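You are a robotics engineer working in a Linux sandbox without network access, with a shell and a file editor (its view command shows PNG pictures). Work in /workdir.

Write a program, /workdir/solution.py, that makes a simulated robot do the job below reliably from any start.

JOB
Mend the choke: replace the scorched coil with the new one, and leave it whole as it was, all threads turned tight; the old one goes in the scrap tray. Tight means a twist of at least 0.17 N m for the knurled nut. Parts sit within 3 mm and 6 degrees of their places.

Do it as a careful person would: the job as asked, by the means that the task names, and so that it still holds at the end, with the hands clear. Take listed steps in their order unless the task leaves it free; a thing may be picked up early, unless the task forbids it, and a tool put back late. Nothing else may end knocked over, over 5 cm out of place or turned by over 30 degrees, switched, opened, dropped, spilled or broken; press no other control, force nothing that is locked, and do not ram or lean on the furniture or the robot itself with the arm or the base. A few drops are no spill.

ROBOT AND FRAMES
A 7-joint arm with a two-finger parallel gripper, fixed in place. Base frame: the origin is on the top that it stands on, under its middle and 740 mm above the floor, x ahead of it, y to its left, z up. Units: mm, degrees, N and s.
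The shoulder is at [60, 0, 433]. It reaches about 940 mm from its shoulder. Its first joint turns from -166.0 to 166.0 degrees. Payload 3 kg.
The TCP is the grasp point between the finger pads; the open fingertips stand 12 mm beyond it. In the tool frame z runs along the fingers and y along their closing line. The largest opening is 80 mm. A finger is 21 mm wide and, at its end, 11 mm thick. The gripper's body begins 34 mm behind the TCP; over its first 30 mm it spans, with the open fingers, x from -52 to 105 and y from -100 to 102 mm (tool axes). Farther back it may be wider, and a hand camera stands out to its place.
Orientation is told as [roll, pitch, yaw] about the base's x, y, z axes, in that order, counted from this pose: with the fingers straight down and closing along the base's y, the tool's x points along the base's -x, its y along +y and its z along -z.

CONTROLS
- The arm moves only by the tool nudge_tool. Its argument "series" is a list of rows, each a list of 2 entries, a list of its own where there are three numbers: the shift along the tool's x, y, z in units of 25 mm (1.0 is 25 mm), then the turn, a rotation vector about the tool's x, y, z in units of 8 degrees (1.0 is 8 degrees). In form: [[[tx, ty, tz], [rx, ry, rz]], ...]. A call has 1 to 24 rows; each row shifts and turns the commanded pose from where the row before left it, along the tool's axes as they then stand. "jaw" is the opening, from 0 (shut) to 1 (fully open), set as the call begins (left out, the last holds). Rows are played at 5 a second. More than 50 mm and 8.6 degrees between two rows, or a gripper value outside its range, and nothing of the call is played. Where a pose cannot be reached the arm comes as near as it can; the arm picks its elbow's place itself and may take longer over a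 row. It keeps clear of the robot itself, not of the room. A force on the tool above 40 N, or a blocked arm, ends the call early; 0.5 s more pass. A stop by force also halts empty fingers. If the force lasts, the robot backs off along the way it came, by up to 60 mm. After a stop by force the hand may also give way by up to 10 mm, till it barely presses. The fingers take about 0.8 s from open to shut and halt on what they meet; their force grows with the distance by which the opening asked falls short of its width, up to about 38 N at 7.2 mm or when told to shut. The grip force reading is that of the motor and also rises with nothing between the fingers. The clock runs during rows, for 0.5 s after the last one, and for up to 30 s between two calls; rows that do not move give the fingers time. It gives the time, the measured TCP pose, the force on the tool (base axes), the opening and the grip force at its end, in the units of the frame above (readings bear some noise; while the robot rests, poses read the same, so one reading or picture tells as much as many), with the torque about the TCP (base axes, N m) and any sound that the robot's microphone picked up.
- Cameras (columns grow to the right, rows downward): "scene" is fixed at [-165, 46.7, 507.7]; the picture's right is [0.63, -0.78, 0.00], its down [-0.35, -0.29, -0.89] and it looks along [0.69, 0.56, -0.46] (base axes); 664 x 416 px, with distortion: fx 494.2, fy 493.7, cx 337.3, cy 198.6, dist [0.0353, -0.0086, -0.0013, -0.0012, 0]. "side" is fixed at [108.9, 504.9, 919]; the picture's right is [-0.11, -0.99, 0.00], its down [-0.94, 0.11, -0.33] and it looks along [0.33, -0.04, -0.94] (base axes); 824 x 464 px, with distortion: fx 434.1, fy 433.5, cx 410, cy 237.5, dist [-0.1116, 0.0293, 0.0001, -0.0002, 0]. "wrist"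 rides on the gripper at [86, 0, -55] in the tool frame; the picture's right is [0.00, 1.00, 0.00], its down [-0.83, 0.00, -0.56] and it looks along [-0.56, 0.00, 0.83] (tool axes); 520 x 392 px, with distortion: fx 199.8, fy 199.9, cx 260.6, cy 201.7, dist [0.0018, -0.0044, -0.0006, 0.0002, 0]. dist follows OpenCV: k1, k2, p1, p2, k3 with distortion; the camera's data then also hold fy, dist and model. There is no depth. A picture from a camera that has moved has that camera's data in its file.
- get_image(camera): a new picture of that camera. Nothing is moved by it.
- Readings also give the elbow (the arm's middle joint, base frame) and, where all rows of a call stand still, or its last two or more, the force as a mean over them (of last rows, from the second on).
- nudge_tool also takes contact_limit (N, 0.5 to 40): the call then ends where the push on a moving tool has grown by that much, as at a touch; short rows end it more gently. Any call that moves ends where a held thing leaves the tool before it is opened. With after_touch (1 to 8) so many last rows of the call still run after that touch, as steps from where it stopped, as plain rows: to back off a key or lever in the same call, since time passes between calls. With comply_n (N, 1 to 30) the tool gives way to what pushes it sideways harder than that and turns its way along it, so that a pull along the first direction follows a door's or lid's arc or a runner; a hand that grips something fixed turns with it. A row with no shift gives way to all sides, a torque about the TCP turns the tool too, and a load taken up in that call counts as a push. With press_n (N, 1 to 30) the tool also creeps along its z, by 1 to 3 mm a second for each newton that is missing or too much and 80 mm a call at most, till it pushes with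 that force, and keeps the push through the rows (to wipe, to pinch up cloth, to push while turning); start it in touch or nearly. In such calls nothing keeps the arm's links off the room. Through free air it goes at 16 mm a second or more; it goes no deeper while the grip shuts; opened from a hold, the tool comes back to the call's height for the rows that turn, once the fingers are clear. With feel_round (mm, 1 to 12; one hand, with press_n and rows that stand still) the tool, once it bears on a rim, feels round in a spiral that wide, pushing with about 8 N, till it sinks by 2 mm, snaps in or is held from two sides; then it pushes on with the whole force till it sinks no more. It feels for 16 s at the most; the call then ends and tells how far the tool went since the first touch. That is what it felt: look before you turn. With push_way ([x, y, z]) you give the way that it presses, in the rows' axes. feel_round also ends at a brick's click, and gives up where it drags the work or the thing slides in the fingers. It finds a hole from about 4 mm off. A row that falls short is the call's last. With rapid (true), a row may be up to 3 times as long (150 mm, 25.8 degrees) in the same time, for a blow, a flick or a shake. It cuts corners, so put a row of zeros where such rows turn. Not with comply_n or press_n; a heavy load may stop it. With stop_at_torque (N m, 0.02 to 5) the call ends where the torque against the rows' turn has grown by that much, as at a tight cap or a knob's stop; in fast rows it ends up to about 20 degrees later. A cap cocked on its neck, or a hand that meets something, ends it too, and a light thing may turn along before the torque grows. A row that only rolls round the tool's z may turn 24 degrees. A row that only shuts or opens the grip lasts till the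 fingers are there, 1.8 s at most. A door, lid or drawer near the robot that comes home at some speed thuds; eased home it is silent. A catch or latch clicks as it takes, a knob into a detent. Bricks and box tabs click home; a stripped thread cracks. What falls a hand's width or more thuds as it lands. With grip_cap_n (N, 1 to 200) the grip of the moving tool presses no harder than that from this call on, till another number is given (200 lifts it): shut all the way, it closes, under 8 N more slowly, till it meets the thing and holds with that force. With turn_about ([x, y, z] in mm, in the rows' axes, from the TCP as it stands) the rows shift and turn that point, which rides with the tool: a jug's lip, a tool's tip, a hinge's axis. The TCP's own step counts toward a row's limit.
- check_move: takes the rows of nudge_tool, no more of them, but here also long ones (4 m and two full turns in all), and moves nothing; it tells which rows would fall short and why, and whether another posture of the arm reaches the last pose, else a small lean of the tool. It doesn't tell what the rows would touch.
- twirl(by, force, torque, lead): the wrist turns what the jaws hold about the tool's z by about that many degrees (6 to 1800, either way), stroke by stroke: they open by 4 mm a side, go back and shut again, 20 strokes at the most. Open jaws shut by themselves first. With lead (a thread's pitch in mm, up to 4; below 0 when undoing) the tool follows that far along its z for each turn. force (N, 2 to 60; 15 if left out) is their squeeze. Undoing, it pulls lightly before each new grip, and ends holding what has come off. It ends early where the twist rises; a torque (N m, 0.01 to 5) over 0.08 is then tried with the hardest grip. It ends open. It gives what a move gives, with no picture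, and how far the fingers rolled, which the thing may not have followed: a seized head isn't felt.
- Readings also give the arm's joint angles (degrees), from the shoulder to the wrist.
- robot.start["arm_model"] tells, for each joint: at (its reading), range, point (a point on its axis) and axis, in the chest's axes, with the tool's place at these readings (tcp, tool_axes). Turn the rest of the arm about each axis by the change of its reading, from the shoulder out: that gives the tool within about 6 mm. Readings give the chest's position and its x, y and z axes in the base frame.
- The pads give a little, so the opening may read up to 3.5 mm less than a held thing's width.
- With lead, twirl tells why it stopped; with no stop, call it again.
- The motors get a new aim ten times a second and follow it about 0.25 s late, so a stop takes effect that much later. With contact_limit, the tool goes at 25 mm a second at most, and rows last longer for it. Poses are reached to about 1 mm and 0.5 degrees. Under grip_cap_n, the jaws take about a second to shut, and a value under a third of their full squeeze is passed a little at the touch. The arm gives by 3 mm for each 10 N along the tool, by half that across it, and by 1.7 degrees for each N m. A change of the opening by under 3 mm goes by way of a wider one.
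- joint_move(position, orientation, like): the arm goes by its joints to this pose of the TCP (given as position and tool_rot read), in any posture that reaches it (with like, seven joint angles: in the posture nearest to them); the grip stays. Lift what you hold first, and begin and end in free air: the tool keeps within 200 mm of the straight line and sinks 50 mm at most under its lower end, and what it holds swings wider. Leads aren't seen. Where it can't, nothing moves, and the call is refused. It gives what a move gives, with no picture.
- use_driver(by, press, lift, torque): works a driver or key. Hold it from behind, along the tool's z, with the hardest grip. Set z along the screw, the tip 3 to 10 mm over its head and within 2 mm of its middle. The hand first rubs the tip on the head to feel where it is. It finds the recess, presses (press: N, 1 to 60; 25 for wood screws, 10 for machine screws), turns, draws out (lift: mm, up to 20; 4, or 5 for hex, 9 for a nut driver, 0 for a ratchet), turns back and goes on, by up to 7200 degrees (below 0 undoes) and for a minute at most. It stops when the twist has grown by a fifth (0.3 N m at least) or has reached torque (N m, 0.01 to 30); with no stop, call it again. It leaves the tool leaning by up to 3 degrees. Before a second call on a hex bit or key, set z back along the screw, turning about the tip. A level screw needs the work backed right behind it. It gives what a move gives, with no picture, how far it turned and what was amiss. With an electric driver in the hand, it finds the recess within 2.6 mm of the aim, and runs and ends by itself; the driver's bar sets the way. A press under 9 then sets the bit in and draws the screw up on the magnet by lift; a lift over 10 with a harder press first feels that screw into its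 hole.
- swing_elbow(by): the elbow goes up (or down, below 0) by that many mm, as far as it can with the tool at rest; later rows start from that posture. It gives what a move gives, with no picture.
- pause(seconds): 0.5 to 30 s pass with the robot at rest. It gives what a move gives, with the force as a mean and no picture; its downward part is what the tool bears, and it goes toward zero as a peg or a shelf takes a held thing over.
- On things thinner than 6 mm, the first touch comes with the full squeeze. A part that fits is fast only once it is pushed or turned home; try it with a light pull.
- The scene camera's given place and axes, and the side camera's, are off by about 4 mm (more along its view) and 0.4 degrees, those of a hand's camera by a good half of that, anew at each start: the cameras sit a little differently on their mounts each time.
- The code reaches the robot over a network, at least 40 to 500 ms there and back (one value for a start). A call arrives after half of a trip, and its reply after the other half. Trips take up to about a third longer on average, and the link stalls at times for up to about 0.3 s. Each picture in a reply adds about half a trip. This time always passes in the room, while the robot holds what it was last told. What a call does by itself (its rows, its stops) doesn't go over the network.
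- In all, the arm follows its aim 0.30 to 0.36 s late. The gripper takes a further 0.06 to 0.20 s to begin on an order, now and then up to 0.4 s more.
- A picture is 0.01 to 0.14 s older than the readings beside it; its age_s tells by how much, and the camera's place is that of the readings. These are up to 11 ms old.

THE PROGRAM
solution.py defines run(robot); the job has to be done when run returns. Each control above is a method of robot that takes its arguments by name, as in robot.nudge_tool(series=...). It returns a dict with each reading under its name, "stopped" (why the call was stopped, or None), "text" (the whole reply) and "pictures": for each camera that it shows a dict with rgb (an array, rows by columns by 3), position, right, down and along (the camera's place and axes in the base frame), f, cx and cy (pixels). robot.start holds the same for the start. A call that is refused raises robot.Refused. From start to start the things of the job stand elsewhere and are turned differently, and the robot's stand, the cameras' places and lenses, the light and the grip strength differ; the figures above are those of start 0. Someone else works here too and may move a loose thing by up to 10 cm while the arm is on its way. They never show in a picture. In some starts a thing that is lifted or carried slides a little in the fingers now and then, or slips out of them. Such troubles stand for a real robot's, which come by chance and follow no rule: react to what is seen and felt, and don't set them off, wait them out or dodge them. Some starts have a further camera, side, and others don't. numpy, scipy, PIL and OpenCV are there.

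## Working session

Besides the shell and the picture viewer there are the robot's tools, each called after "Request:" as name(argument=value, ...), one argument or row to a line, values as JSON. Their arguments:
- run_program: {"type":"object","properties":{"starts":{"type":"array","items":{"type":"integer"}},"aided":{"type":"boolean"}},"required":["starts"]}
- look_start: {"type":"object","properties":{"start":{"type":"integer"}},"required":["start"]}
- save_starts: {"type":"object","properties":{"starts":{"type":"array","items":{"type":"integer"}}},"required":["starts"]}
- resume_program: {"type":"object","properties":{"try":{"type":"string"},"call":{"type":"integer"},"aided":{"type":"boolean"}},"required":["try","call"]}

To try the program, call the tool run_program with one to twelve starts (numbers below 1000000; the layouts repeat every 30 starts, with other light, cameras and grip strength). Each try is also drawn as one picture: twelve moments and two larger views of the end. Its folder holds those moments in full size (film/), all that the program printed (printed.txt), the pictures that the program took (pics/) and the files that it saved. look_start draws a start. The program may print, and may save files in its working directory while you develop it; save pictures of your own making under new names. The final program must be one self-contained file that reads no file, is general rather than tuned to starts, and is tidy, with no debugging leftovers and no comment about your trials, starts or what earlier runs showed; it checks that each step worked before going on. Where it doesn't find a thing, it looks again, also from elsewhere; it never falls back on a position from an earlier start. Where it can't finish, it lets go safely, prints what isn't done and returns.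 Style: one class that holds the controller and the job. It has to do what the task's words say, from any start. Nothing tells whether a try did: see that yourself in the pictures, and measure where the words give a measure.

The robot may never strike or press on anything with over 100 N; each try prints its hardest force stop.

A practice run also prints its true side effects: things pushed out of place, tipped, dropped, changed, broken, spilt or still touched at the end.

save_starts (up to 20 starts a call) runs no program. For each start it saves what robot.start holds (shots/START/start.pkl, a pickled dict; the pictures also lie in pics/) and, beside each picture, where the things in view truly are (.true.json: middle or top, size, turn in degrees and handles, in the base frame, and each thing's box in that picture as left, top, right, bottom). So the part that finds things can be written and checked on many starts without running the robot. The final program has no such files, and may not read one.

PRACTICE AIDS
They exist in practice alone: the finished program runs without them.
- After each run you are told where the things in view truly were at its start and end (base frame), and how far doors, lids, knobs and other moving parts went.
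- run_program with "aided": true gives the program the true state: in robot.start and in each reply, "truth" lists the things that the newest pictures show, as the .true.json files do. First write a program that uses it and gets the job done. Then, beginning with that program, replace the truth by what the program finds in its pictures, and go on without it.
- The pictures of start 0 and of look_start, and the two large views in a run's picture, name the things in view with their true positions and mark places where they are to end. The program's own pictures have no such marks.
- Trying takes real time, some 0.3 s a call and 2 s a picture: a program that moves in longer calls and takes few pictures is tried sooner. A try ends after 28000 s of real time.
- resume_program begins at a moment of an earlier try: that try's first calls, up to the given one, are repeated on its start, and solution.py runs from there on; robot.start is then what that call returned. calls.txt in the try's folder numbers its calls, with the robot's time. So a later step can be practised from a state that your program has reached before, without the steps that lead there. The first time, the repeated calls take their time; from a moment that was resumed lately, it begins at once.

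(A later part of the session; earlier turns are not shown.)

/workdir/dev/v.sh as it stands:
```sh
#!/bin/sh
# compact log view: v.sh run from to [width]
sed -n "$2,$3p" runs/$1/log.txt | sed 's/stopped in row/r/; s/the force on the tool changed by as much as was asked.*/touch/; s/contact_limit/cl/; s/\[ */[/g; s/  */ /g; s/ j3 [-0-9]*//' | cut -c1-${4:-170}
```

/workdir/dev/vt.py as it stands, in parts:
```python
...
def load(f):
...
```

```bash
cd /workdir; grep -n 'plan_parking scorched' runs/020_start18/log.txt | head -3; n=$(grep -n 'plan_parking scorched' runs/020_start18/log.txt | head -1 | cut -d: -f1); dev/v.sh 020_start18 $((n-14)) $((n+10)) 170; echo; dev/v.sh 020_start16 168 183 170; echo ...; dev/v.sh 020_start16 338 351 170;  echo ...; dev/v.sh 020_start16 505 550 150
```

```text
258:  > plan_parking scorched coil <[-15.2   0.    8.1] -180.0> [536.  357.6  53.8] [-9.87]
268:  > plan_parking scorched coil <[-15.2   0.    8.1] -180.0> [508.5 130.2 166. ] [35.01]
 #163 look
 > locate scorched coil [view,view,view,view] [485.7 346.4 98.6] 140
 = [(0.61, [519.0, 361.0, 27.0], 87), (0.61, [519.0, 360.0, 27.0], 87), (0.28, [422.0, 444.0, 26.0], 50)]
 = astray [-79.2 56.8 27.9] 87 ERR [0. 0.6 -0.2] yaw -89.9 tilt 88
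 > pick_up scorched coil
 > plan_grasp scorched coil
 = (array([536. , 357.6, 28.8]), -10, array([-0. , -32.8, 0. ]), 'square', 0, 44, 15)
 #164 444s n10 [485.3 345.5 164.7] -9.9 e [0.2 0.4 -0.2] [0.1 0.1 -0.1] F [0.2 0.6 0.6] T-0.01 op 79.8 
 #165 446s n4 [535.5 359.8 144.2] -9.9 e [-0.5 2.2 -0.8] [-0. 0.3 0.1] F [-0.7 0.5 -0.1] T-0.01 op 58.0 jaw=0.72 
 #166 447s n2 [535.9 358.1 113.5] -9.9 e [-0.1 0.5 -0.3] [-0.1 0.2 0.1] F [-0.4 -0.2 -0.3] T0.01 op 58.0 jaw=0.72 
 #167 452s n20 [535.8 357.9 28.3] -9.9 e [-0.2 0.3 -0.5] [-0.1 0.2 0.2] F [1.1 -0.2 0.1] T0.02 op 58.0 cl=5 
 #168 454s n2 [535.9 357.9 28.2] -9.9 e [-0.1 0.3 -0.6] [-0.1 0.2 0.2] F [-0.2 0. 0. ] T-0.02 op 41.9 jaw=0.00 
 #169 456s n6 [536.1 358. 54.2] -9.9 e [0.1 0.4 0.4] [-0.1 0.2 0.2] F [0.1 0.6 -2.3] T0.00 op 41.9 cl=15 
 > set_aside
 > plan_parking scorched coil <[-15.2 0. 8.1] -180.0> [536. 357.6 53.8] [-9.87]
 = <[510. 130. 0.] 35.1>
 #170 463s n18 [510. 129.8 330.2] 35.1 e [0.5 0.2 0.2] [-0.1 -0. -0.1] F [-0.7 -0.7 -1.9] T-0.02 op 41.9 
 #171 466s n14 [509.2 129.6 65.4] 35.1 e [-0.3 -0. 1.2] [0.3 -0. -0.1] F [-0.9 0.2 -1.4] T0.02 op 41.9 
 #172 468s n16 [509.2 129.2 63.4] 35.1 e [-0.3 -0.4 49.2] [0.2 0.2 -0.1] F [-0.3 -0.2 -2.5] T-0.01 op 41.9 cl=3.00 STOP r 3: touch
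 !! InterruptedError the bench is not clear for the scorched coil
> back_off
 #173 469s n4 [508.3 130.5 166.2] 35.1 e [-0.9 1.3 1.2] [-0.3 -0.2 0. ] F [-0.5 -0.1 -1.4] T-0.02 op 41.9 
> scrap scorched coil
 > set_aside
 > plan_parking scorched coil <[-15.2 0. 8.1] -180.0> [508.5 130.2 166. ] [35.01]

 #115 289s n8 [441.7 507.6 69.7] 40.7 e [1.6 -3.9 -0.3] [-0.3 0.2 0.3] F [-0.6 0.6 -1.5] T0.00 op 23.3 
 #116 290s n1 [439.8 509.4 55. ] 40.7 e [-0.3 -2.1 0.1] [-0.1 0. -0.1] F [0. 0.4 -1.1] T0.05 op 23.3 
 #117 294s n16 [441. 510.6 12.9] 40.6 e [0.9 -0.9 8. ] [-0.1 0.1 -0.1] F [0.1 0.1 0.3] T-0.03 op 23.3 cl=3.00 STOP r 14: touch
 #118 295s n2 [440.9 510.7 12.8] 40.6 e [-0.1 0.1 -0.1] [0. 0. 0.] F [-0.1 0.2 0.3] T-0.01 op 37.1 jaw=0.47 
> take_off insulating bar
 > lift_off insulating bar
 #119 297s n4 [437.8 510.1 162.1] 40.6 e [-3.2 -0.5 2.1] [0. -0. -0.] F [-0.2 -0.2 0.4] T0.01 op 37.1 
 #120 298s n4 [572.5 429.2 160.1] 55.7 e [1.9 2.1 0.1] [0.3 0.2 0.1] F [0.3 0.5 0.2] T0.04 op 36.3 jaw=0.45 
 #121 look
 > search_choke [view] [570.6 427.1 0. ] 125
 = <[570. 427.6 0. ] 55.9> ERR [-0. 0.6 -0.5] yaw -0.1 tilt 0 [(0.6, 912), (0.59, 912), (0.3, 989), (0.37, 952)]
 #122 304s n15 [571.5 426.7 92.6] 55.7 e [0.9 -0.4 -1.9] [0.2 0.1 -0.1] F [-0.1 0.2 -0.6] T0.00 op 36.3 cl=5 
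 #123 305s n2 [571.1 427.1 92.8] 55.7 e [0.5 0. -1.7] [-0.3 0.1 0. ] F [-0.8 0.9 0.5] T0.01 op 25.9 jaw=0.00 
 !! InterruptedError the fingers did not close on the insulating bar
> back_off
 #124 307s n2 [572.2 427. 92.8] 55.7 e [1.6 -0.1 -1.7] [-0.3 0.1 0. ] F [-0.3 0.2 0. ] T-0.01 op 39.9 jaw=0.50 
...
> put_on insulating bar
 > pick_up insulating bar
 > plan_grasp insulating bar
 = (array([521.1, 220.9, 13.5]), 56, array([0., 0., -0.]), 'usual', 0, 22, 0)
 #221 519s n8 [569.3 425.4 161.3] 55.7 e [-0.7 1.1 1.4] [0.1 0.2 -0.4] F [0.1 0. 0.6] T0.00 op 40.1 
 #222 521s n5 [522. 220.1 146.5] 55.7 e [0.9 -0.8 1.5] [0.1 0.1 -0.2] F [0.3 -0.6 0. ] T-0.01 op 35.8 jaw=0.45 
 #223 522s n2 [519.4 220.6 97.5] 55.7 e [-1.7 -0.3 -1. ] [-0.1 0.2 -0.2] F [0.9 -0.8 -0.2] T0.07 op 35.8 jaw=0.45 
 #224 look
 > see insulating bar [view] [521.1 220.9 0. ] 130
 = True <[521.2 221.4 0. ] 55.7> ERR [0.2 0.4 0. ] yaw -0.3 tilt 0 [(0.77, 154), '127/82/57', (0.55, 154), '127/81/57', (0.52, 152), '127/81/56', (0.3, 203), '106/56/55',
 #225 528s n19 [521.9 224.2 21.9] 55.5 e [0.7 2.8 8.4] [-0.2 0.1 -0.2] F [0.6 0. 0.4] T0.04 op 35.8 cl=5 STOP r 19: touch
 !! InterruptedError the fingers came down on something at the insulating bar
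> back_off
 #226 529s n2 [521.8 224.1 21.9] 55.5 e [-0.1 -0.1 0. ] [-0. -0. 0.5] F [-0. 0.1 0.2] T0.00 op 49.7 jaw=0.62 
...
 > locate clamp bar [view,view,view,view] [390.3 465.4 5. ] 140
 = [(0.72, [397.0, 466.0, -1.0], 1), (0.53, [382.0, 442.0, -1.0], 1), (0.47, [364.0, 413.0, -1.0], 0)]
 = bench [-65.3 165. 0. ] 0 ERR [0.1 -0.2 -0. ] yaw -0.2 tilt 0
 > pick_up clamp bar
 > plan_grasp clamp bar
 = (array([390.7, 455.7, 13.5]), 58, array([0., 0., 0.]), 'usual', 0, 24, 0)
 #325 796s n4 [390.7 465.8 164.1] 57.8 e [0.8 0.7 -0.8] [-0.1 -0.1 0.1] F [0.8 0.2 0.4] T-0.01 op 80.1 
 #326 798s n1 [391.1 455.7 143.5] 57.8 e [0.4 0. -1.5] [0. 0. -0.1] F [0.2 -0.4 0.5] T-0.01 op 38.0 jaw=0.47 
 #327 800s n2 [390. 455.9 97.3] 57.8 e [-0.7 0.2 -1.2] [-0.1 -0.1 -0.1] F [-0.3 -1. 0.4] T0.06 op 38.0 jaw=0.47 
 #328 look
 > see clamp bar [view] [397.1 465.8 0. ] 130
 = True <[397.1 466.3 0. ] 57.8> ERR [0.1 0.3 -0. ] yaw -0.2 tilt 0 [(0.89, 194), '181/191/191', (0.69, 201), '182/194/196', (0.69, 194), '168/174/175
 #329 805s n19 [391.3 455.2 12.1] 57.8 e [0.6 -0.9 -1.4] [0. 0. 0.] F [0.4 0.8 0.7] T-0.03 op 38.0 cl=5 
 #330 806s n2 [391.4 455.1 12.4] 57.8 e [0.7 -1. -1.1] [0. 0. 0.] F [-0.6 -0.2 3.5] T0.00 op 23.1 jaw=0.00 STOP r 1: the force on the tool passed its 
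 > insert
 #331 809s n10 [563.8 417.2 134.7] 55.8 e [0.5 0.4 -2.7] [0.1 0. 0.2] F [-0.3 0.4 -0.1] T0.00 op 25.2 stops so far: 1, the hardest at 40 N
 #332 810s n1 [563.6 417.3 134.7] 55.8 e [0.3 0.5 -0.7] [0.2 -0.1 0.2] F [0.9 -1. 0. ] T-0.02 op 25.2 stops so far: 1, the hardest at 40 N
 #333 813s n11 [562.7 416.8 124.8] 55.8 e [-0.6 -0. 3.4] [-0.3 -0.1 -0.3] F [-0.2 1. -0.3] T0.00 op 25.2 cl=2 stops so far: 1, the hardest at 40 N
 #334 815s n9 [563. 417.3 100.7] 55.8 e [-0.3 0.5 2.3] [-0.3 -0.1 -0.3] F [0. -0.8 -0.1] T-0.02 op 25.2 cl=6 stops so far: 1, the hardest at 40 N
 > set_aside
 #335 818s n8 [440. 511.5 71.7] 40.7 e [-0.5 -0.3 1.7] [-0.4 0.2 -0.4] F [0.3 0.6 -0.3] T-0.02 op 25.2 stops so far: 1, the hardest at 40 N
 #336 819s n1 [440.3 511.4 55.4] 40.7 e [-0.2 -0.4 1. ] [-0.4 0.2 -0.4] F [0.6 -0.2 -0.1] T0.01 op 25.2 stops so far: 1, the hardest at 40 N
 #337 821s n16 [440.7 512.3 22. ] 40.4 e [0.2 0.5 17.6] [0.2 -0.2 -0.3] F [0.1 -0.9 -0.4] T0.01 op 25.4 cl=3.00 STOP r 10: touch
 #338 823s n2 [440.8 511.5 22. ] 40.4 e [0.1 -0.8 0. ] [0. 0. 0.] F [0.3 0.2 0.3] T0.00 op 37.3 jaw=0.46 stops so far: 1, the hardest at 40 N
 > study_choke
 #339 825s n7 [439.1 515.8 331.5] 40.4 e [-1.6 3.5 1.5] [0.1 -0.1 0. ] F [0.3 0.5 0.3] T-0.02 op 37.4 stops so far: 1, the hardest at 40 N
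 #340 827s n4 [573.5 423.2 326.7] 40.4 e [3.2 -4. -3.3] [0.1 0.3 0.1] F [-1.2 -0.5 -0.2] T-0.02 op 37.4 stops so far: 1, the hardest at 40 N
 #341 look
 > search_choke [view] [570.3 427.2 0. ] 200
 = <[569.8 426.4 0. ] 55.9> ERR [-0.2 -0.6 -0.5] yaw -0.1 tilt 0 [(0.59, 1139), (0.58, 1139), (0.34, 1096), (0.44, 1136), (0.33, 1153)]
 #342 830s n4 [572.8 424.5 328.5] -34.1 e [1. -0.8 0.1] [0.1 0. 0. ] F [-0.3 0. 0.1] T0.00 op 37.4 stops so far: 1, the hardest at 40 N
 #343 832s n4 [569.3 424.5 171.8] -34.1 e [-0.5 -1.9 -3.2] [-0.3 0.1 0.2] F [0. 0.3 -0.1] T-0.02 op 79.9 jaw=1 stops so far: 1, the hardest at 40 N
 #344 look
 #345 833s n1 [569. 424.4 174.3] -34.0 e [-0.6 -1.4 -0.7] [-0.2 0.1 0.1] F [-0.1 0. -0.2] T-0.01 op 79.9 stops so far: 1, the hardest at 40 N
 #346 835s n4 [570.6 423.9 175.7] 55.9 e [1.2 -1.5 0.9] [-0.2 -0. 0.1] F [-0.3 0.4 0.6] T0.06 op 79.9 stops so far: 1, the hardest at 40 N
 #347 836s n1 [570.4 426.5 175.7] 55.9 e [0.6 0.1 0.7] [-0.2 0. -0.1] F [-0.4 0. -0.1] T0.01 op 79.9 jaw=1 stops so far: 1, the hardest at 40 N
 #348 look
 #349 838s n4 [571.4 425.8 176.8] 145.9 e [1.5 -0.7 1.7] [0.2 -0.1 0.4] F [0.3 0.3 -0.3] T-0.04 op 79.9 stops so far: 1, the hardest at 40 N
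 #350 838s n1 [570.2 426.7 175.7] 145.9 e [0.4 0.3 0.7] [0. -0.1 0.2] F [0.1 0.7 0.9] T0.03 op 79.9 jaw=1 stops so far: 1, the hardest at 40 N
 #351 look
 #352 840s n4 [570.7 425.5 175.7] 235.9 e [0.8 -1. 0.6] [-0. 0.2 0.2] F [0.7 -0.5 0.4] T-0.03 op 79.9 stops so far: 1, the hardest at 40 N
 #353 841s n1 [570.8 426.2 175.5] 235.9 e [1. -0.2 0.5] [0. 0.2 -0.1] F [0.3 -0.6 -0.4] T0.03 op 79.9 jaw=1 stops so far: 1, the hardest at 40 N
 #354 look
 = <[570.2 427. 0. ] 55.8> ERR [0.2 0. -0.5] yaw -0.2 tilt 0 [(0.61, 2402)]
 !! InterruptedError the clamp bar does not go over its posts
> back_off
```

```bash
cd /workdir; f() { dev/v.sh $1 $2 $3 150 | grep -v -E 'look$|search_choke|jaw=1 |op (79|80)\.' | sed 's/stops so far.*//'; echo ...; }; f 020_start13 372 425; f 020_start24 280 296
```

```text
 #237 594s n4 [562. 425.2 159.1] 37.9 e [0.6 0.7 -0.5] [-0.3 -0.1 -0.2] F [0.4 -0.2 -0.7] T-0.01 op 46.0 
 #238 596s n7 [508.8 159.8 145.5] 37.9 e [0.1 -0.1 0.5] [0.1 -0.2 -0.3] F [0. 0. -1.] T-0.01 op 40.1 jaw=0.50 
 #239 597s n2 [509.1 161.2 98.7] 37.9 e [0.4 1.3 -0.3] [-0. -0.1 -0.3] F [0.5 0.1 0.2] T0.00 op 40.1 jaw=0.50 
 > see iron yoke [view] [508.7 159.9 0. ] 130
 = True <[509.1 160.3 0. ] 37.6> ERR [0.1 0.3 0. ] yaw -0.4 tilt 0 [(0.65, 159), '45/46/44', (0.43, 159), '46/46/44', (0.36, 161), '48/49/48', (0.26, 
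 #241 603s n19 [508.7 160.4 13.6] 37.6 e [-0.4 0.1 -0.4] [-0. -0.1 -0. ] F [-0.7 -0.7 0.1] T0.00 op 40.1 cl=5 
 #242 604s n2 [508.6 160.3 13.6] 37.6 e [-0.5 -0. -0.4] [-0. -0.1 -0. ] F [0.3 -0.3 0.3] T0.00 op 26.2 jaw=0.00 
 > insert
 #243 608s n13 [564. 424.3 137.1] 98.2 e [-0.9 0.1 -1.5] [0. -0.1 0.1] F [-0.6 -0.5 -3.7] T-0.01 op 26.2 
 #244 609s n3 [564.6 424.4 111.1] 98.2 e [-0.3 0.2 -0.5] [0. -0.1 -0. ] F [-0.3 0.1 -4. ] T0.01 op 26.2 
 #245 612s n11 [564.2 423.9 101.1] 98.2 e [-0.7 -0.3 3.5] [0. 0. -0.] F [-1.8 -1.3 -3.5] T0.07 op 26.2 cl=2 STOP r 10: touch
 > is_down
 = False []
 #246 613s n3 [564.4 424.5 111.8] 98.2 e [0.2 0.6 0.2] [0. -0.1 0.1] F [0.2 0. -4.4] T0.00 op 26.2 
 #247 614s n1 [564.4 424.4 111.7] 98.2 e [-0.5 0.2 0.1] [0. 0. -0.] F [0.4 0.2 -3.9] T0.00 op 26.2 
 #248 617s n11 [565.5 424.1 101.4] 98.2 e [0.6 -0.1 3.8] [0.1 0. -0. ] F [-0.3 -0.7 -2.9] T0.01 op 26.2 cl=2 STOP r 10: touch
 > is_down
 = False []
 #249 618s n3 [565.1 423.6 111.9] 98.2 e [-0.4 -0.5 0.3] [-0.1 -0.1 -0. ] F [0. 0.4 -4.9] T-0.04 op 26.2 
 #250 619s n1 [565. 424.6 111.3] 98.7 e [0.1 0.4 -0.3] [0. 0. -0.] F [-0.2 -0.3 -3.2] T0.01 op 26.2 
 #251 622s n11 [565.3 424.3 101.5] 98.8 e [0.4 0.1 3.9] [0. 0. 0.1] F [-0.2 0.6 -2.7] T0.01 op 26.2 cl=2 STOP r 10: touch
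 > is_down
 = False []
 #252 623s n3 [564.7 424.9 111.5] 98.8 e [-0.6 0.6 -0.1] [0. 0. -0.1] F [0.2 0.3 -4.1] T-0.02 op 26.2 
 #253 624s n1 [565. 423.8 112.2] 97.7 e [0.1 -0.4 0.6] [0. 0. -0.] F [-0.3 1.2 -3.2] T0.00 op 26.2 
 #254 627s n11 [564.7 424.1 101.5] 97.7 e [-0.2 -0.1 3.9] [0.1 0. -0. ] F [-0.2 -1.1 -2.3] T-0.01 op 26.2 cl=2 STOP r 11: touch
 > is_down
 = False []
 #255 628s n3 [565.3 423.9 111.6] 97.7 e [0.6 -0.2 -0. ] [-0.1 -0. -0. ] F [-0.5 -0.6 -3.6] T-0.01 op 26.2 
 #256 630s n1 [565. 424.6 111.8] 98.2 e [0.3 -0.5 0.2] [0. 0. -0.] F [-0.5 0.3 -4.7] T0.01 op 26.2 
 #257 632s n11 [564.8 425.3 101.7] 98.3 e [0.1 0.2 4.1] [0. 0. 0.1] F [0.3 -0.4 -3.5] T0.01 op 26.2 cl=2 STOP r 11: touch
 > is_down
 = False []
 #258 634s n2 [564.6 425.1 111.1] 98.3 e [-0.2 -0.2 -0.5] [0. 0. -0.1] F [0. 0.5 -4. ] T-0.03 op 26.2 
 #259 634s n1 [564.5 423.2 112.3] 98.2 e [-0.5 0. 0.7] [0. 0. -0.] F [0.7 -0.3 -4. ] T0.03 op 26.2 
 #260 637s n11 [564.7 423.7 101.6] 98.2 e [-0.3 0.5 4. ] [0. 0. -0.] F [-0.4 0.1 -3.4] T0.02 op 26.2 cl=2 STOP r 10: touch
 > is_down
 = False []
 #261 639s n3 [564.5 423.3 111.9] 98.2 e [-0.2 -0.4 0.3] [0. 0. 0.1] F [0.2 -0.5 -4. ] T0.03 op 26.2 
 #262 640s n1 [564.1 424.1 111.3] 98.2 e [0.2 0.1 -0.3] [0. 0. -0.] F [-0.2 1. -3.8] T0.04 op 26.2 
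 #263 642s n11 [563.7 423.5 100.8] 98.2 e [-0.2 -0.5 3.2] [0. 0. -0.] F [-0.3 -0.1 -5. ] T0.01 op 26.2 cl=2 STOP r 10: touch
 > is_down
 = False []
 #264 644s n3 [564.2 423.9 111.1] 98.2 e [0.5 0.4 -0.5] [0. 0. 0.] F [0.2 0.1 -3.5] T-0.03 op 26.2 
 #265 645s n1 [565.6 424.6 112. ] 98.2 e [-0.2 0.3 0.4] [0. 0. -0.] F [-0.3 0.2 -3.2] T-0.01 op 26.2 
 #266 647s n11 [566.6 424.3 101.7] 98.2 e [0.8 0. 4.1] [0.1 0. -0. ] F [-0.6 -0.4 -2.7] T-0.01 op 26.2 cl=2 STOP r 10: touch
 > is_down
 = False []
 #267 649s n2 [566.1 424.9 111.8] 98.2 e [-0.5 0.6 0.2] [-0.1 -0. -0. ] F [0. 0.1 -3.4] T0.01 op 26.2 
 > set_aside
 #268 652s n12 [510.4 159.1 85.6] 38.0 e [0.7 -0.7 1.6] [-0. 0.2 0.1] F [-0.8 -0.4 -3.9] T0.01 op 26.2 
 #269 653s n2 [509.9 158.8 56.5] 38.0 e [0.2 -1. 0.9] [-0.2 -0.1 0.2] F [-0.3 -0.3 -4.6] T0.00 op 26.2 
 #270 657s n16 [510.5 159.3 13.7] 38.2 e [0.8 -0.5 8.1] [-0.1 -0.2 0.2] F [0.6 0.9 -1.7] T0.03 op 26.2 cl=3.00 STOP r 14: touch
...
 > locate scorched coil [view,view,view,view] [499.9 290.7 18.1] 140
 = [(0.69, [502.0, 289.0, -1.0], 0), (0.25, [425.0, 251.0, 31.0], 79), (0.24, [358.0, 415.0, 26.0], 90)]
 = bench [-142.6 -67.7 0. ] 0 ERR [0.6 -0. 0. ] yaw -47.0 tilt 0
 > pick_up scorched coil
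 > plan_grasp scorched coil
 = (array([501.6, 289. , 36. ]), 60, array([0., 0., 0.]), 'usual', 0, 44, 0)
 #192 489s n1 [501.3 288.5 145.4] 60.0 e [-0.3 -0.5 0.4] [0.1 -0. 0.1] F [1. 0.3 0.4] T0.00 op 57.8 jaw=0.72 
 #193 490s n1 [501. 290.2 123.7] 60.0 e [-0.6 1.2 2.7] [0. 0. 0.1] F [0. -0.4 0.3] T0.04 op 57.8 jaw=0.72 
 > see scorched coil [view] [501.6 289. 0. ] 130
 = True <[501.4 289.3 0. ] 150.0> ERR [0.4 0.3 0. ] yaw -47.0 tilt 0 [(0.8, 142), '66/56/32', (0.23, 141), '57/12/7', (0.27, 143), '58/65/44', (0.24, 
 #195 494s n19 [501.9 289. 51.1] 60.1 e [0.5 -0.3 15.1] [0.2 -0. 0.1] F [-0.4 -0.8 -0.2] T0.03 op 57.8 cl=5 STOP r 17: touch
 !! InterruptedError the fingers came down on something at the scorched coil
> back_off
...
```

```bash
cd /workdir; f() { dev/v.sh $1 $2 $3 150 | grep -v -E 'look$|search_choke|jaw=1 |op (79|80)\.' | sed 's/stops so far.*//'; echo ...; }; f 020_start24 385 430; f 020_start29 552 565; grep -n '!!' runs/020_start{11,16}/log.txt | cut -c1-130
```

```text
 > locate new coil [view,view,view,view] [525.4 434.8 115.8] 140
 = [(0.69, [468.0, 434.0, 4.0], 12), (0.68, [468.0, 434.0, 4.0], 12)]
 = astray [-60.9 56.8 4.6] 12 ERR [-0.2 0.5 0.2] yaw -24.1 tilt 13
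 > pick_up new coil
 > plan_grasp new coil
 = (array([463. , 439.4, 39.8]), -31, array([3.1, -11.7, 0. ]), 'usual', 0, 44, 0)
 #259 631s n2 [462.8 438.7 144.8] -30.7 e [-0.2 -0.7 -0.2] [0.1 -0. -0.1] F [-0.8 0.7 -0.5] T0.04 op 58.0 jaw=0.73 
 #260 632s n1 [464. 439.6 124.6] -30.7 e [1. 0.2 -0.2] [0.1 -0. -0.1] F [-0.1 -0.5 0.4] T0.02 op 58.0 jaw=0.73 
 #261 636s n19 [463. 441.3 38.1] -30.7 e [0. 1.9 -1.7] [0.1 -0. -0.1] F [-1.1 0.9 0.5] T-0.01 op 58.0 cl=5 
 #262 639s n2 [462.8 441.6 38.2] -30.7 e [-0.2 2.2 -1.6] [0.2 -0.1 -0.1] F [0.1 0.2 -0.1] T0.00 op 42.4 jaw=0.00 
 #263 640s n5 [462.6 439.2 64.2] -30.7 e [-0.4 -0.2 -0.6] [0.1 -0. -0.1] F [-0.4 -0.4 -2.9] T-0.02 op 42.4 cl=15 
 > insert
 #264 643s n8 [548.4 438.7 113.3] 11.1 e [-1.5 0.5 -0.9] [-0.1 -0. -0.1] F [0.3 -0.2 -1.8] T0.01 op 42.4 
 #265 644s n1 [549.2 438.7 111.5] 11.1 e [-0.7 0.5 -0.3] [-0.1 -0. -0.1] F [-0.4 0.9 -2.1] T0.02 op 42.4 
 #266 648s n11 [551.3 439.5 97.5] 11.0 e [1.4 1.3 -0.3] [-0.1 -0. -0.1] F [-0.1 -0.5 -2.1] T-0.01 op 42.3 cl=2 STOP r 11: touch
 #267 651s n13 [548.9 438.8 56.7] 11.3 e [-1. 0.6 4.9] [0. -0.1 0.2] F [1.8 0.3 -1.1] T-0.02 op 41.5 cl=6 STOP r 13: touch
 > is_down
 = True []
 #268 652s n2 [549. 438.7 56.7] 11.3 e [0.1 -0.1 0. ] [0. 0. 0.] F [0.1 -0.1 -0.4] T-0.01 op 57.1 jaw=0.70 
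 #269 654s n3 [547.3 439.4 158.6] 11.3 e [-1.6 0.6 -1.4] [0.1 0. 0. ] F [0.5 0.6 -0.3] T0.05 op 57.1 
 > on_seat new coil [view]
 = True [(0.83, 132), '122/111/22']
> put_on spacer ring
 > pick_up spacer ring
 > plan_grasp spacer ring
 = (array([419.1, 440. , 13.5]), -9, array([0., 0., -0.]), 'usual', 0, 34, 0)
 #271 657s n3 [418. 440.9 143.5] -8.9 e [-1.1 0.9 -1.5] [-0.2 0. -0.1] F [-0.7 0.3 0.3] T-0.02 op 47.7 jaw=0.60 
 #272 658s n2 [419.6 439. 96.5] -8.9 e [0.5 -1. -2. ] [0.3 -0.1 0.1] F [0.1 0. -0.6] T-0.02 op 47.7 jaw=0.60 
 > see spacer ring [view] [419.1 440. 0. ] 130
 = True <[418.7 440.2 0. ] -8.9> ERR [-0.3 0.2 -0.5] yaw -34.9 tilt 0 [(0.72, 106), '130/131/107', (0.11, 107), '130/153/146', (0.73, 107), '129/131/1
 #274 664s n19 [420.5 437.5 15.2] -8.9 e [1.8 -2.7 1.7] [0.3 -0.1 0.1] F [-0.2 -0.6 1.1] T0.02 op 47.7 cl=5 
 #275 665s n2 [420.8 437.7 15.3] -8.9 e [2.1 -2.5 1.8] [-0.1 0.1 0.1] F [0.2 -0. -0.1] T-0.01 op 32.5 jaw=0.00 
 > insert
 #276 667s n7 [558.4 438.3 112.9] 11.1 e [4.5 -0.7 0.9] [-0.1 0.1 -0.2] F [0.6 0. -0.5] T0.02 op 32.5 
 #277 669s n3 [555.2 438.4 93.4] 11.1 e [1.3 -0.6 1.1] [-0.1 0.1 0.3] F [0.5 0.1 -0.1] T0.01 op 32.5 
 #278 672s n11 [554.8 438.5 80.1] 11.1 e [0.9 -0.5 1.8] [-0.1 0.1 0.3] F [-1.1 0.8 1.4] T0.01 op 32.5 cl=2 
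 #279 674s n7 [554.7 439.3 71.3] 11.1 e [0.8 0.3 5. ] [-0.1 -0. 0.3] F [-1.7 0.8 5.7] T-0.04 op 32.5 cl=6 
 > set_aside
 #280 676s n7 [424.3 440.6 95.6] -8.9 e [1.9 1. 3.6] [-0.2 -0.1 0.3] F [-0.5 0.9 -1.1] T-0.01 op 32.5 
 #281 678s n2 [423.7 439. 58.8] -8.9 e [1.3 -0.6 1.5] [-0.2 -0.1 -0.1] F [0.1 -0.1 -0.1] T0.00 op 32.5 
 #282 681s n16 [423.5 439.2 15.4] -9.0 e [1.1 -0.4 8.1] [0.2 0.1 -0.1] F [-0.7 -0.2 -0.1] T-0.04 op 32.5 cl=3.00 STOP r 14: touch
...
 > locate knurled nut [view,view,view,view] [388.7 259.4 6.1] 30
 = [(0.63, [389.0, 259.0, 20.0], 179)]
 = astray [-246.4 -13.4 20.3] 179 ERR [-0.2 0.2 0.3] yaw -8.0 tilt 180
 > pick_up knurled nut
 > plan_grasp knurled nut
 = (array([388.8, 259.2, 17.7]), 211, array([-1.4, 45.1, 0. ]), 'square', 0, 24, 103)
 #352 786s n6 [388.9 259. 146.3] 210.5 e [0.1 -0.2 1.3] [-0. -0.2 -0. ] F [-0.3 -0.6 0.4] T0.00 op 38.1 jaw=0.48 
 #353 788s n2 [391.9 259.1 103.2] 210.5 e [3.1 -0.1 0.5] [-0.1 -0.2 -0. ] F [-0.5 -0.1 -0.1] T-0.01 op 38.1 jaw=0.48 
 #354 789s n19 [390.8 260.4 92.3] 210.5 e [2. 1.2 74.6] [-0. -0.2 0.1] F [-0.3 -0.4 -0.6] T0.01 op 38.1 cl=5 out of reach, approached as far as the ar
 !! InterruptedError the fingers came down on something at the knurled nut
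> back_off
...
runs/020_start11/log.txt:273:  !! InterruptedError the iron yoke slipped out of the fingers
runs/020_start11/log.txt:319:   !! InterruptedError the fingers cannot get round the iron yoke
runs/020_start11/log.txt:377:  !! InterruptedError the insulating bar had moved
runs/020_start11/log.txt:494:  !! InterruptedError the knurled nut slipped out of the fingers
runs/020_start11/log.txt:542:  !! InterruptedError the knurled nut needs a new grip
runs/020_start11/log.txt:576:  !! InterruptedError the knurled nut needs a new grip
runs/020_start16/log.txt:181:  !! InterruptedError the fingers did not close on the insulating bar
runs/020_start16/log.txt:349:  !! InterruptedError the fingers came down on something at the insulating bar
runs/020_start16/log.txt:388:  !! InterruptedError the insulating bar needs a new grip
runs/020_start16/log.txt:454:  !! InterruptedError the clamp bar slipped out of the fingers
runs/020_start16/log.txt:487:   !! InterruptedError the fingers cannot get round the clamp bar
runs/020_start16/log.txt:549:  !! InterruptedError the clamp bar does not go over its posts
runs/020_start16/log.txt:562:  !! InterruptedError the clamp bar had moved
runs/020_start16/log.txt:582:  !! InterruptedError the clamp bar slipped out of the fingers
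runs/020_start16/log.txt:671:  !! InterruptedError the knurled nut had moved
```

```bash
cd /workdir; mkdir -p dev/old2; cp dev/p?_*.py dev/old2/; grep -A1 'locate' runs/020_start25/log.txt | cut -c1-150 | head -40; python3 - <<'E'
import pickle,glob,numpy as np
for f in sorted(glob.glob('runs/020*/log.pkl')):
    J=np.array([e['joint angles'] for e in pickle.load(open(f,'rb'))]); print(f[5:16],np.abs(J[:,4]).max(),np.abs(J[:,2]).max(),end=' | ')
E
echo; ls runs/*/map.npz | sed 's/.*start//; s/\/.*//' | sort -n | uniq | tr '\n' ' '
```

```text
  > locate knurled nut [view,view,view,view] [427.9 479.3 138.8] 140
    = [(0.29, [496.0, 473.0, 56.0], 63), (0.26, [561.0, 528.0, 19.0], 94), (0.26, [561.0, 528.0, 19.0], 94)]
--
  > locate knurled nut [view,view,view,view] [499.5 484.6  62.8] 30
    = [(0.24, [530.0, 464.0, 78.0], 75), (0.24, [526.0, 466.0, 78.0], 77)]
--
  > locate knurled nut [view,view,view,view] [557.8 514.4  18.1] 30
    = [(0.32, [598.0, 509.0, 80.0], 60), (0.32, [569.0, 510.0, 23.0], 102)]
--
  > locate knurled nut [view,view,view,view] [557.7 514.4  18.1] 30
    = [(0.31, [567.0, 510.0, 25.0], 104), (0.3, [604.0, 509.0, 83.0], 60)]
--
  > locate knurled nut [view,view,view,view] [427.9 479.3 138.8] 330
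    = [(0.55, [283.0, 329.0, 4.0], 57), (0.51, [105.0, 223.0, 14.0], 84), (0.34, [563.0, 509.0, 7.0], 85)]
--
  > locate knurled nut [view,view,view,view] [271.7 327.8  11.4] 30
    = [(0.49, [284.0, 329.0, 5.0], 57), (0.33, [283.0, 299.0, 24.0], 111)]
020_start11 68.6 62.4 | 020_start13 70.5 64.5 | 020_start16 68.1 62.5 | 020_start18 69.7 63.7 | 020_start21 95.9 73.3 | 020_start22 70.2 64.0 | 020_start23 67.3 66.6 | 020_start24 77.9 65.2 | 020_start25 64.9 61.0 | 020_start26 70.0 63.6 | 020_start28 69.6 63.9 | 020_start29 77.5 66.2 | 
0 1 2 3 4 5 6 7 8 9 10 11 12 13 14 15 16 17 18 19 20 21 22 23 24 25 26 28 29 
```

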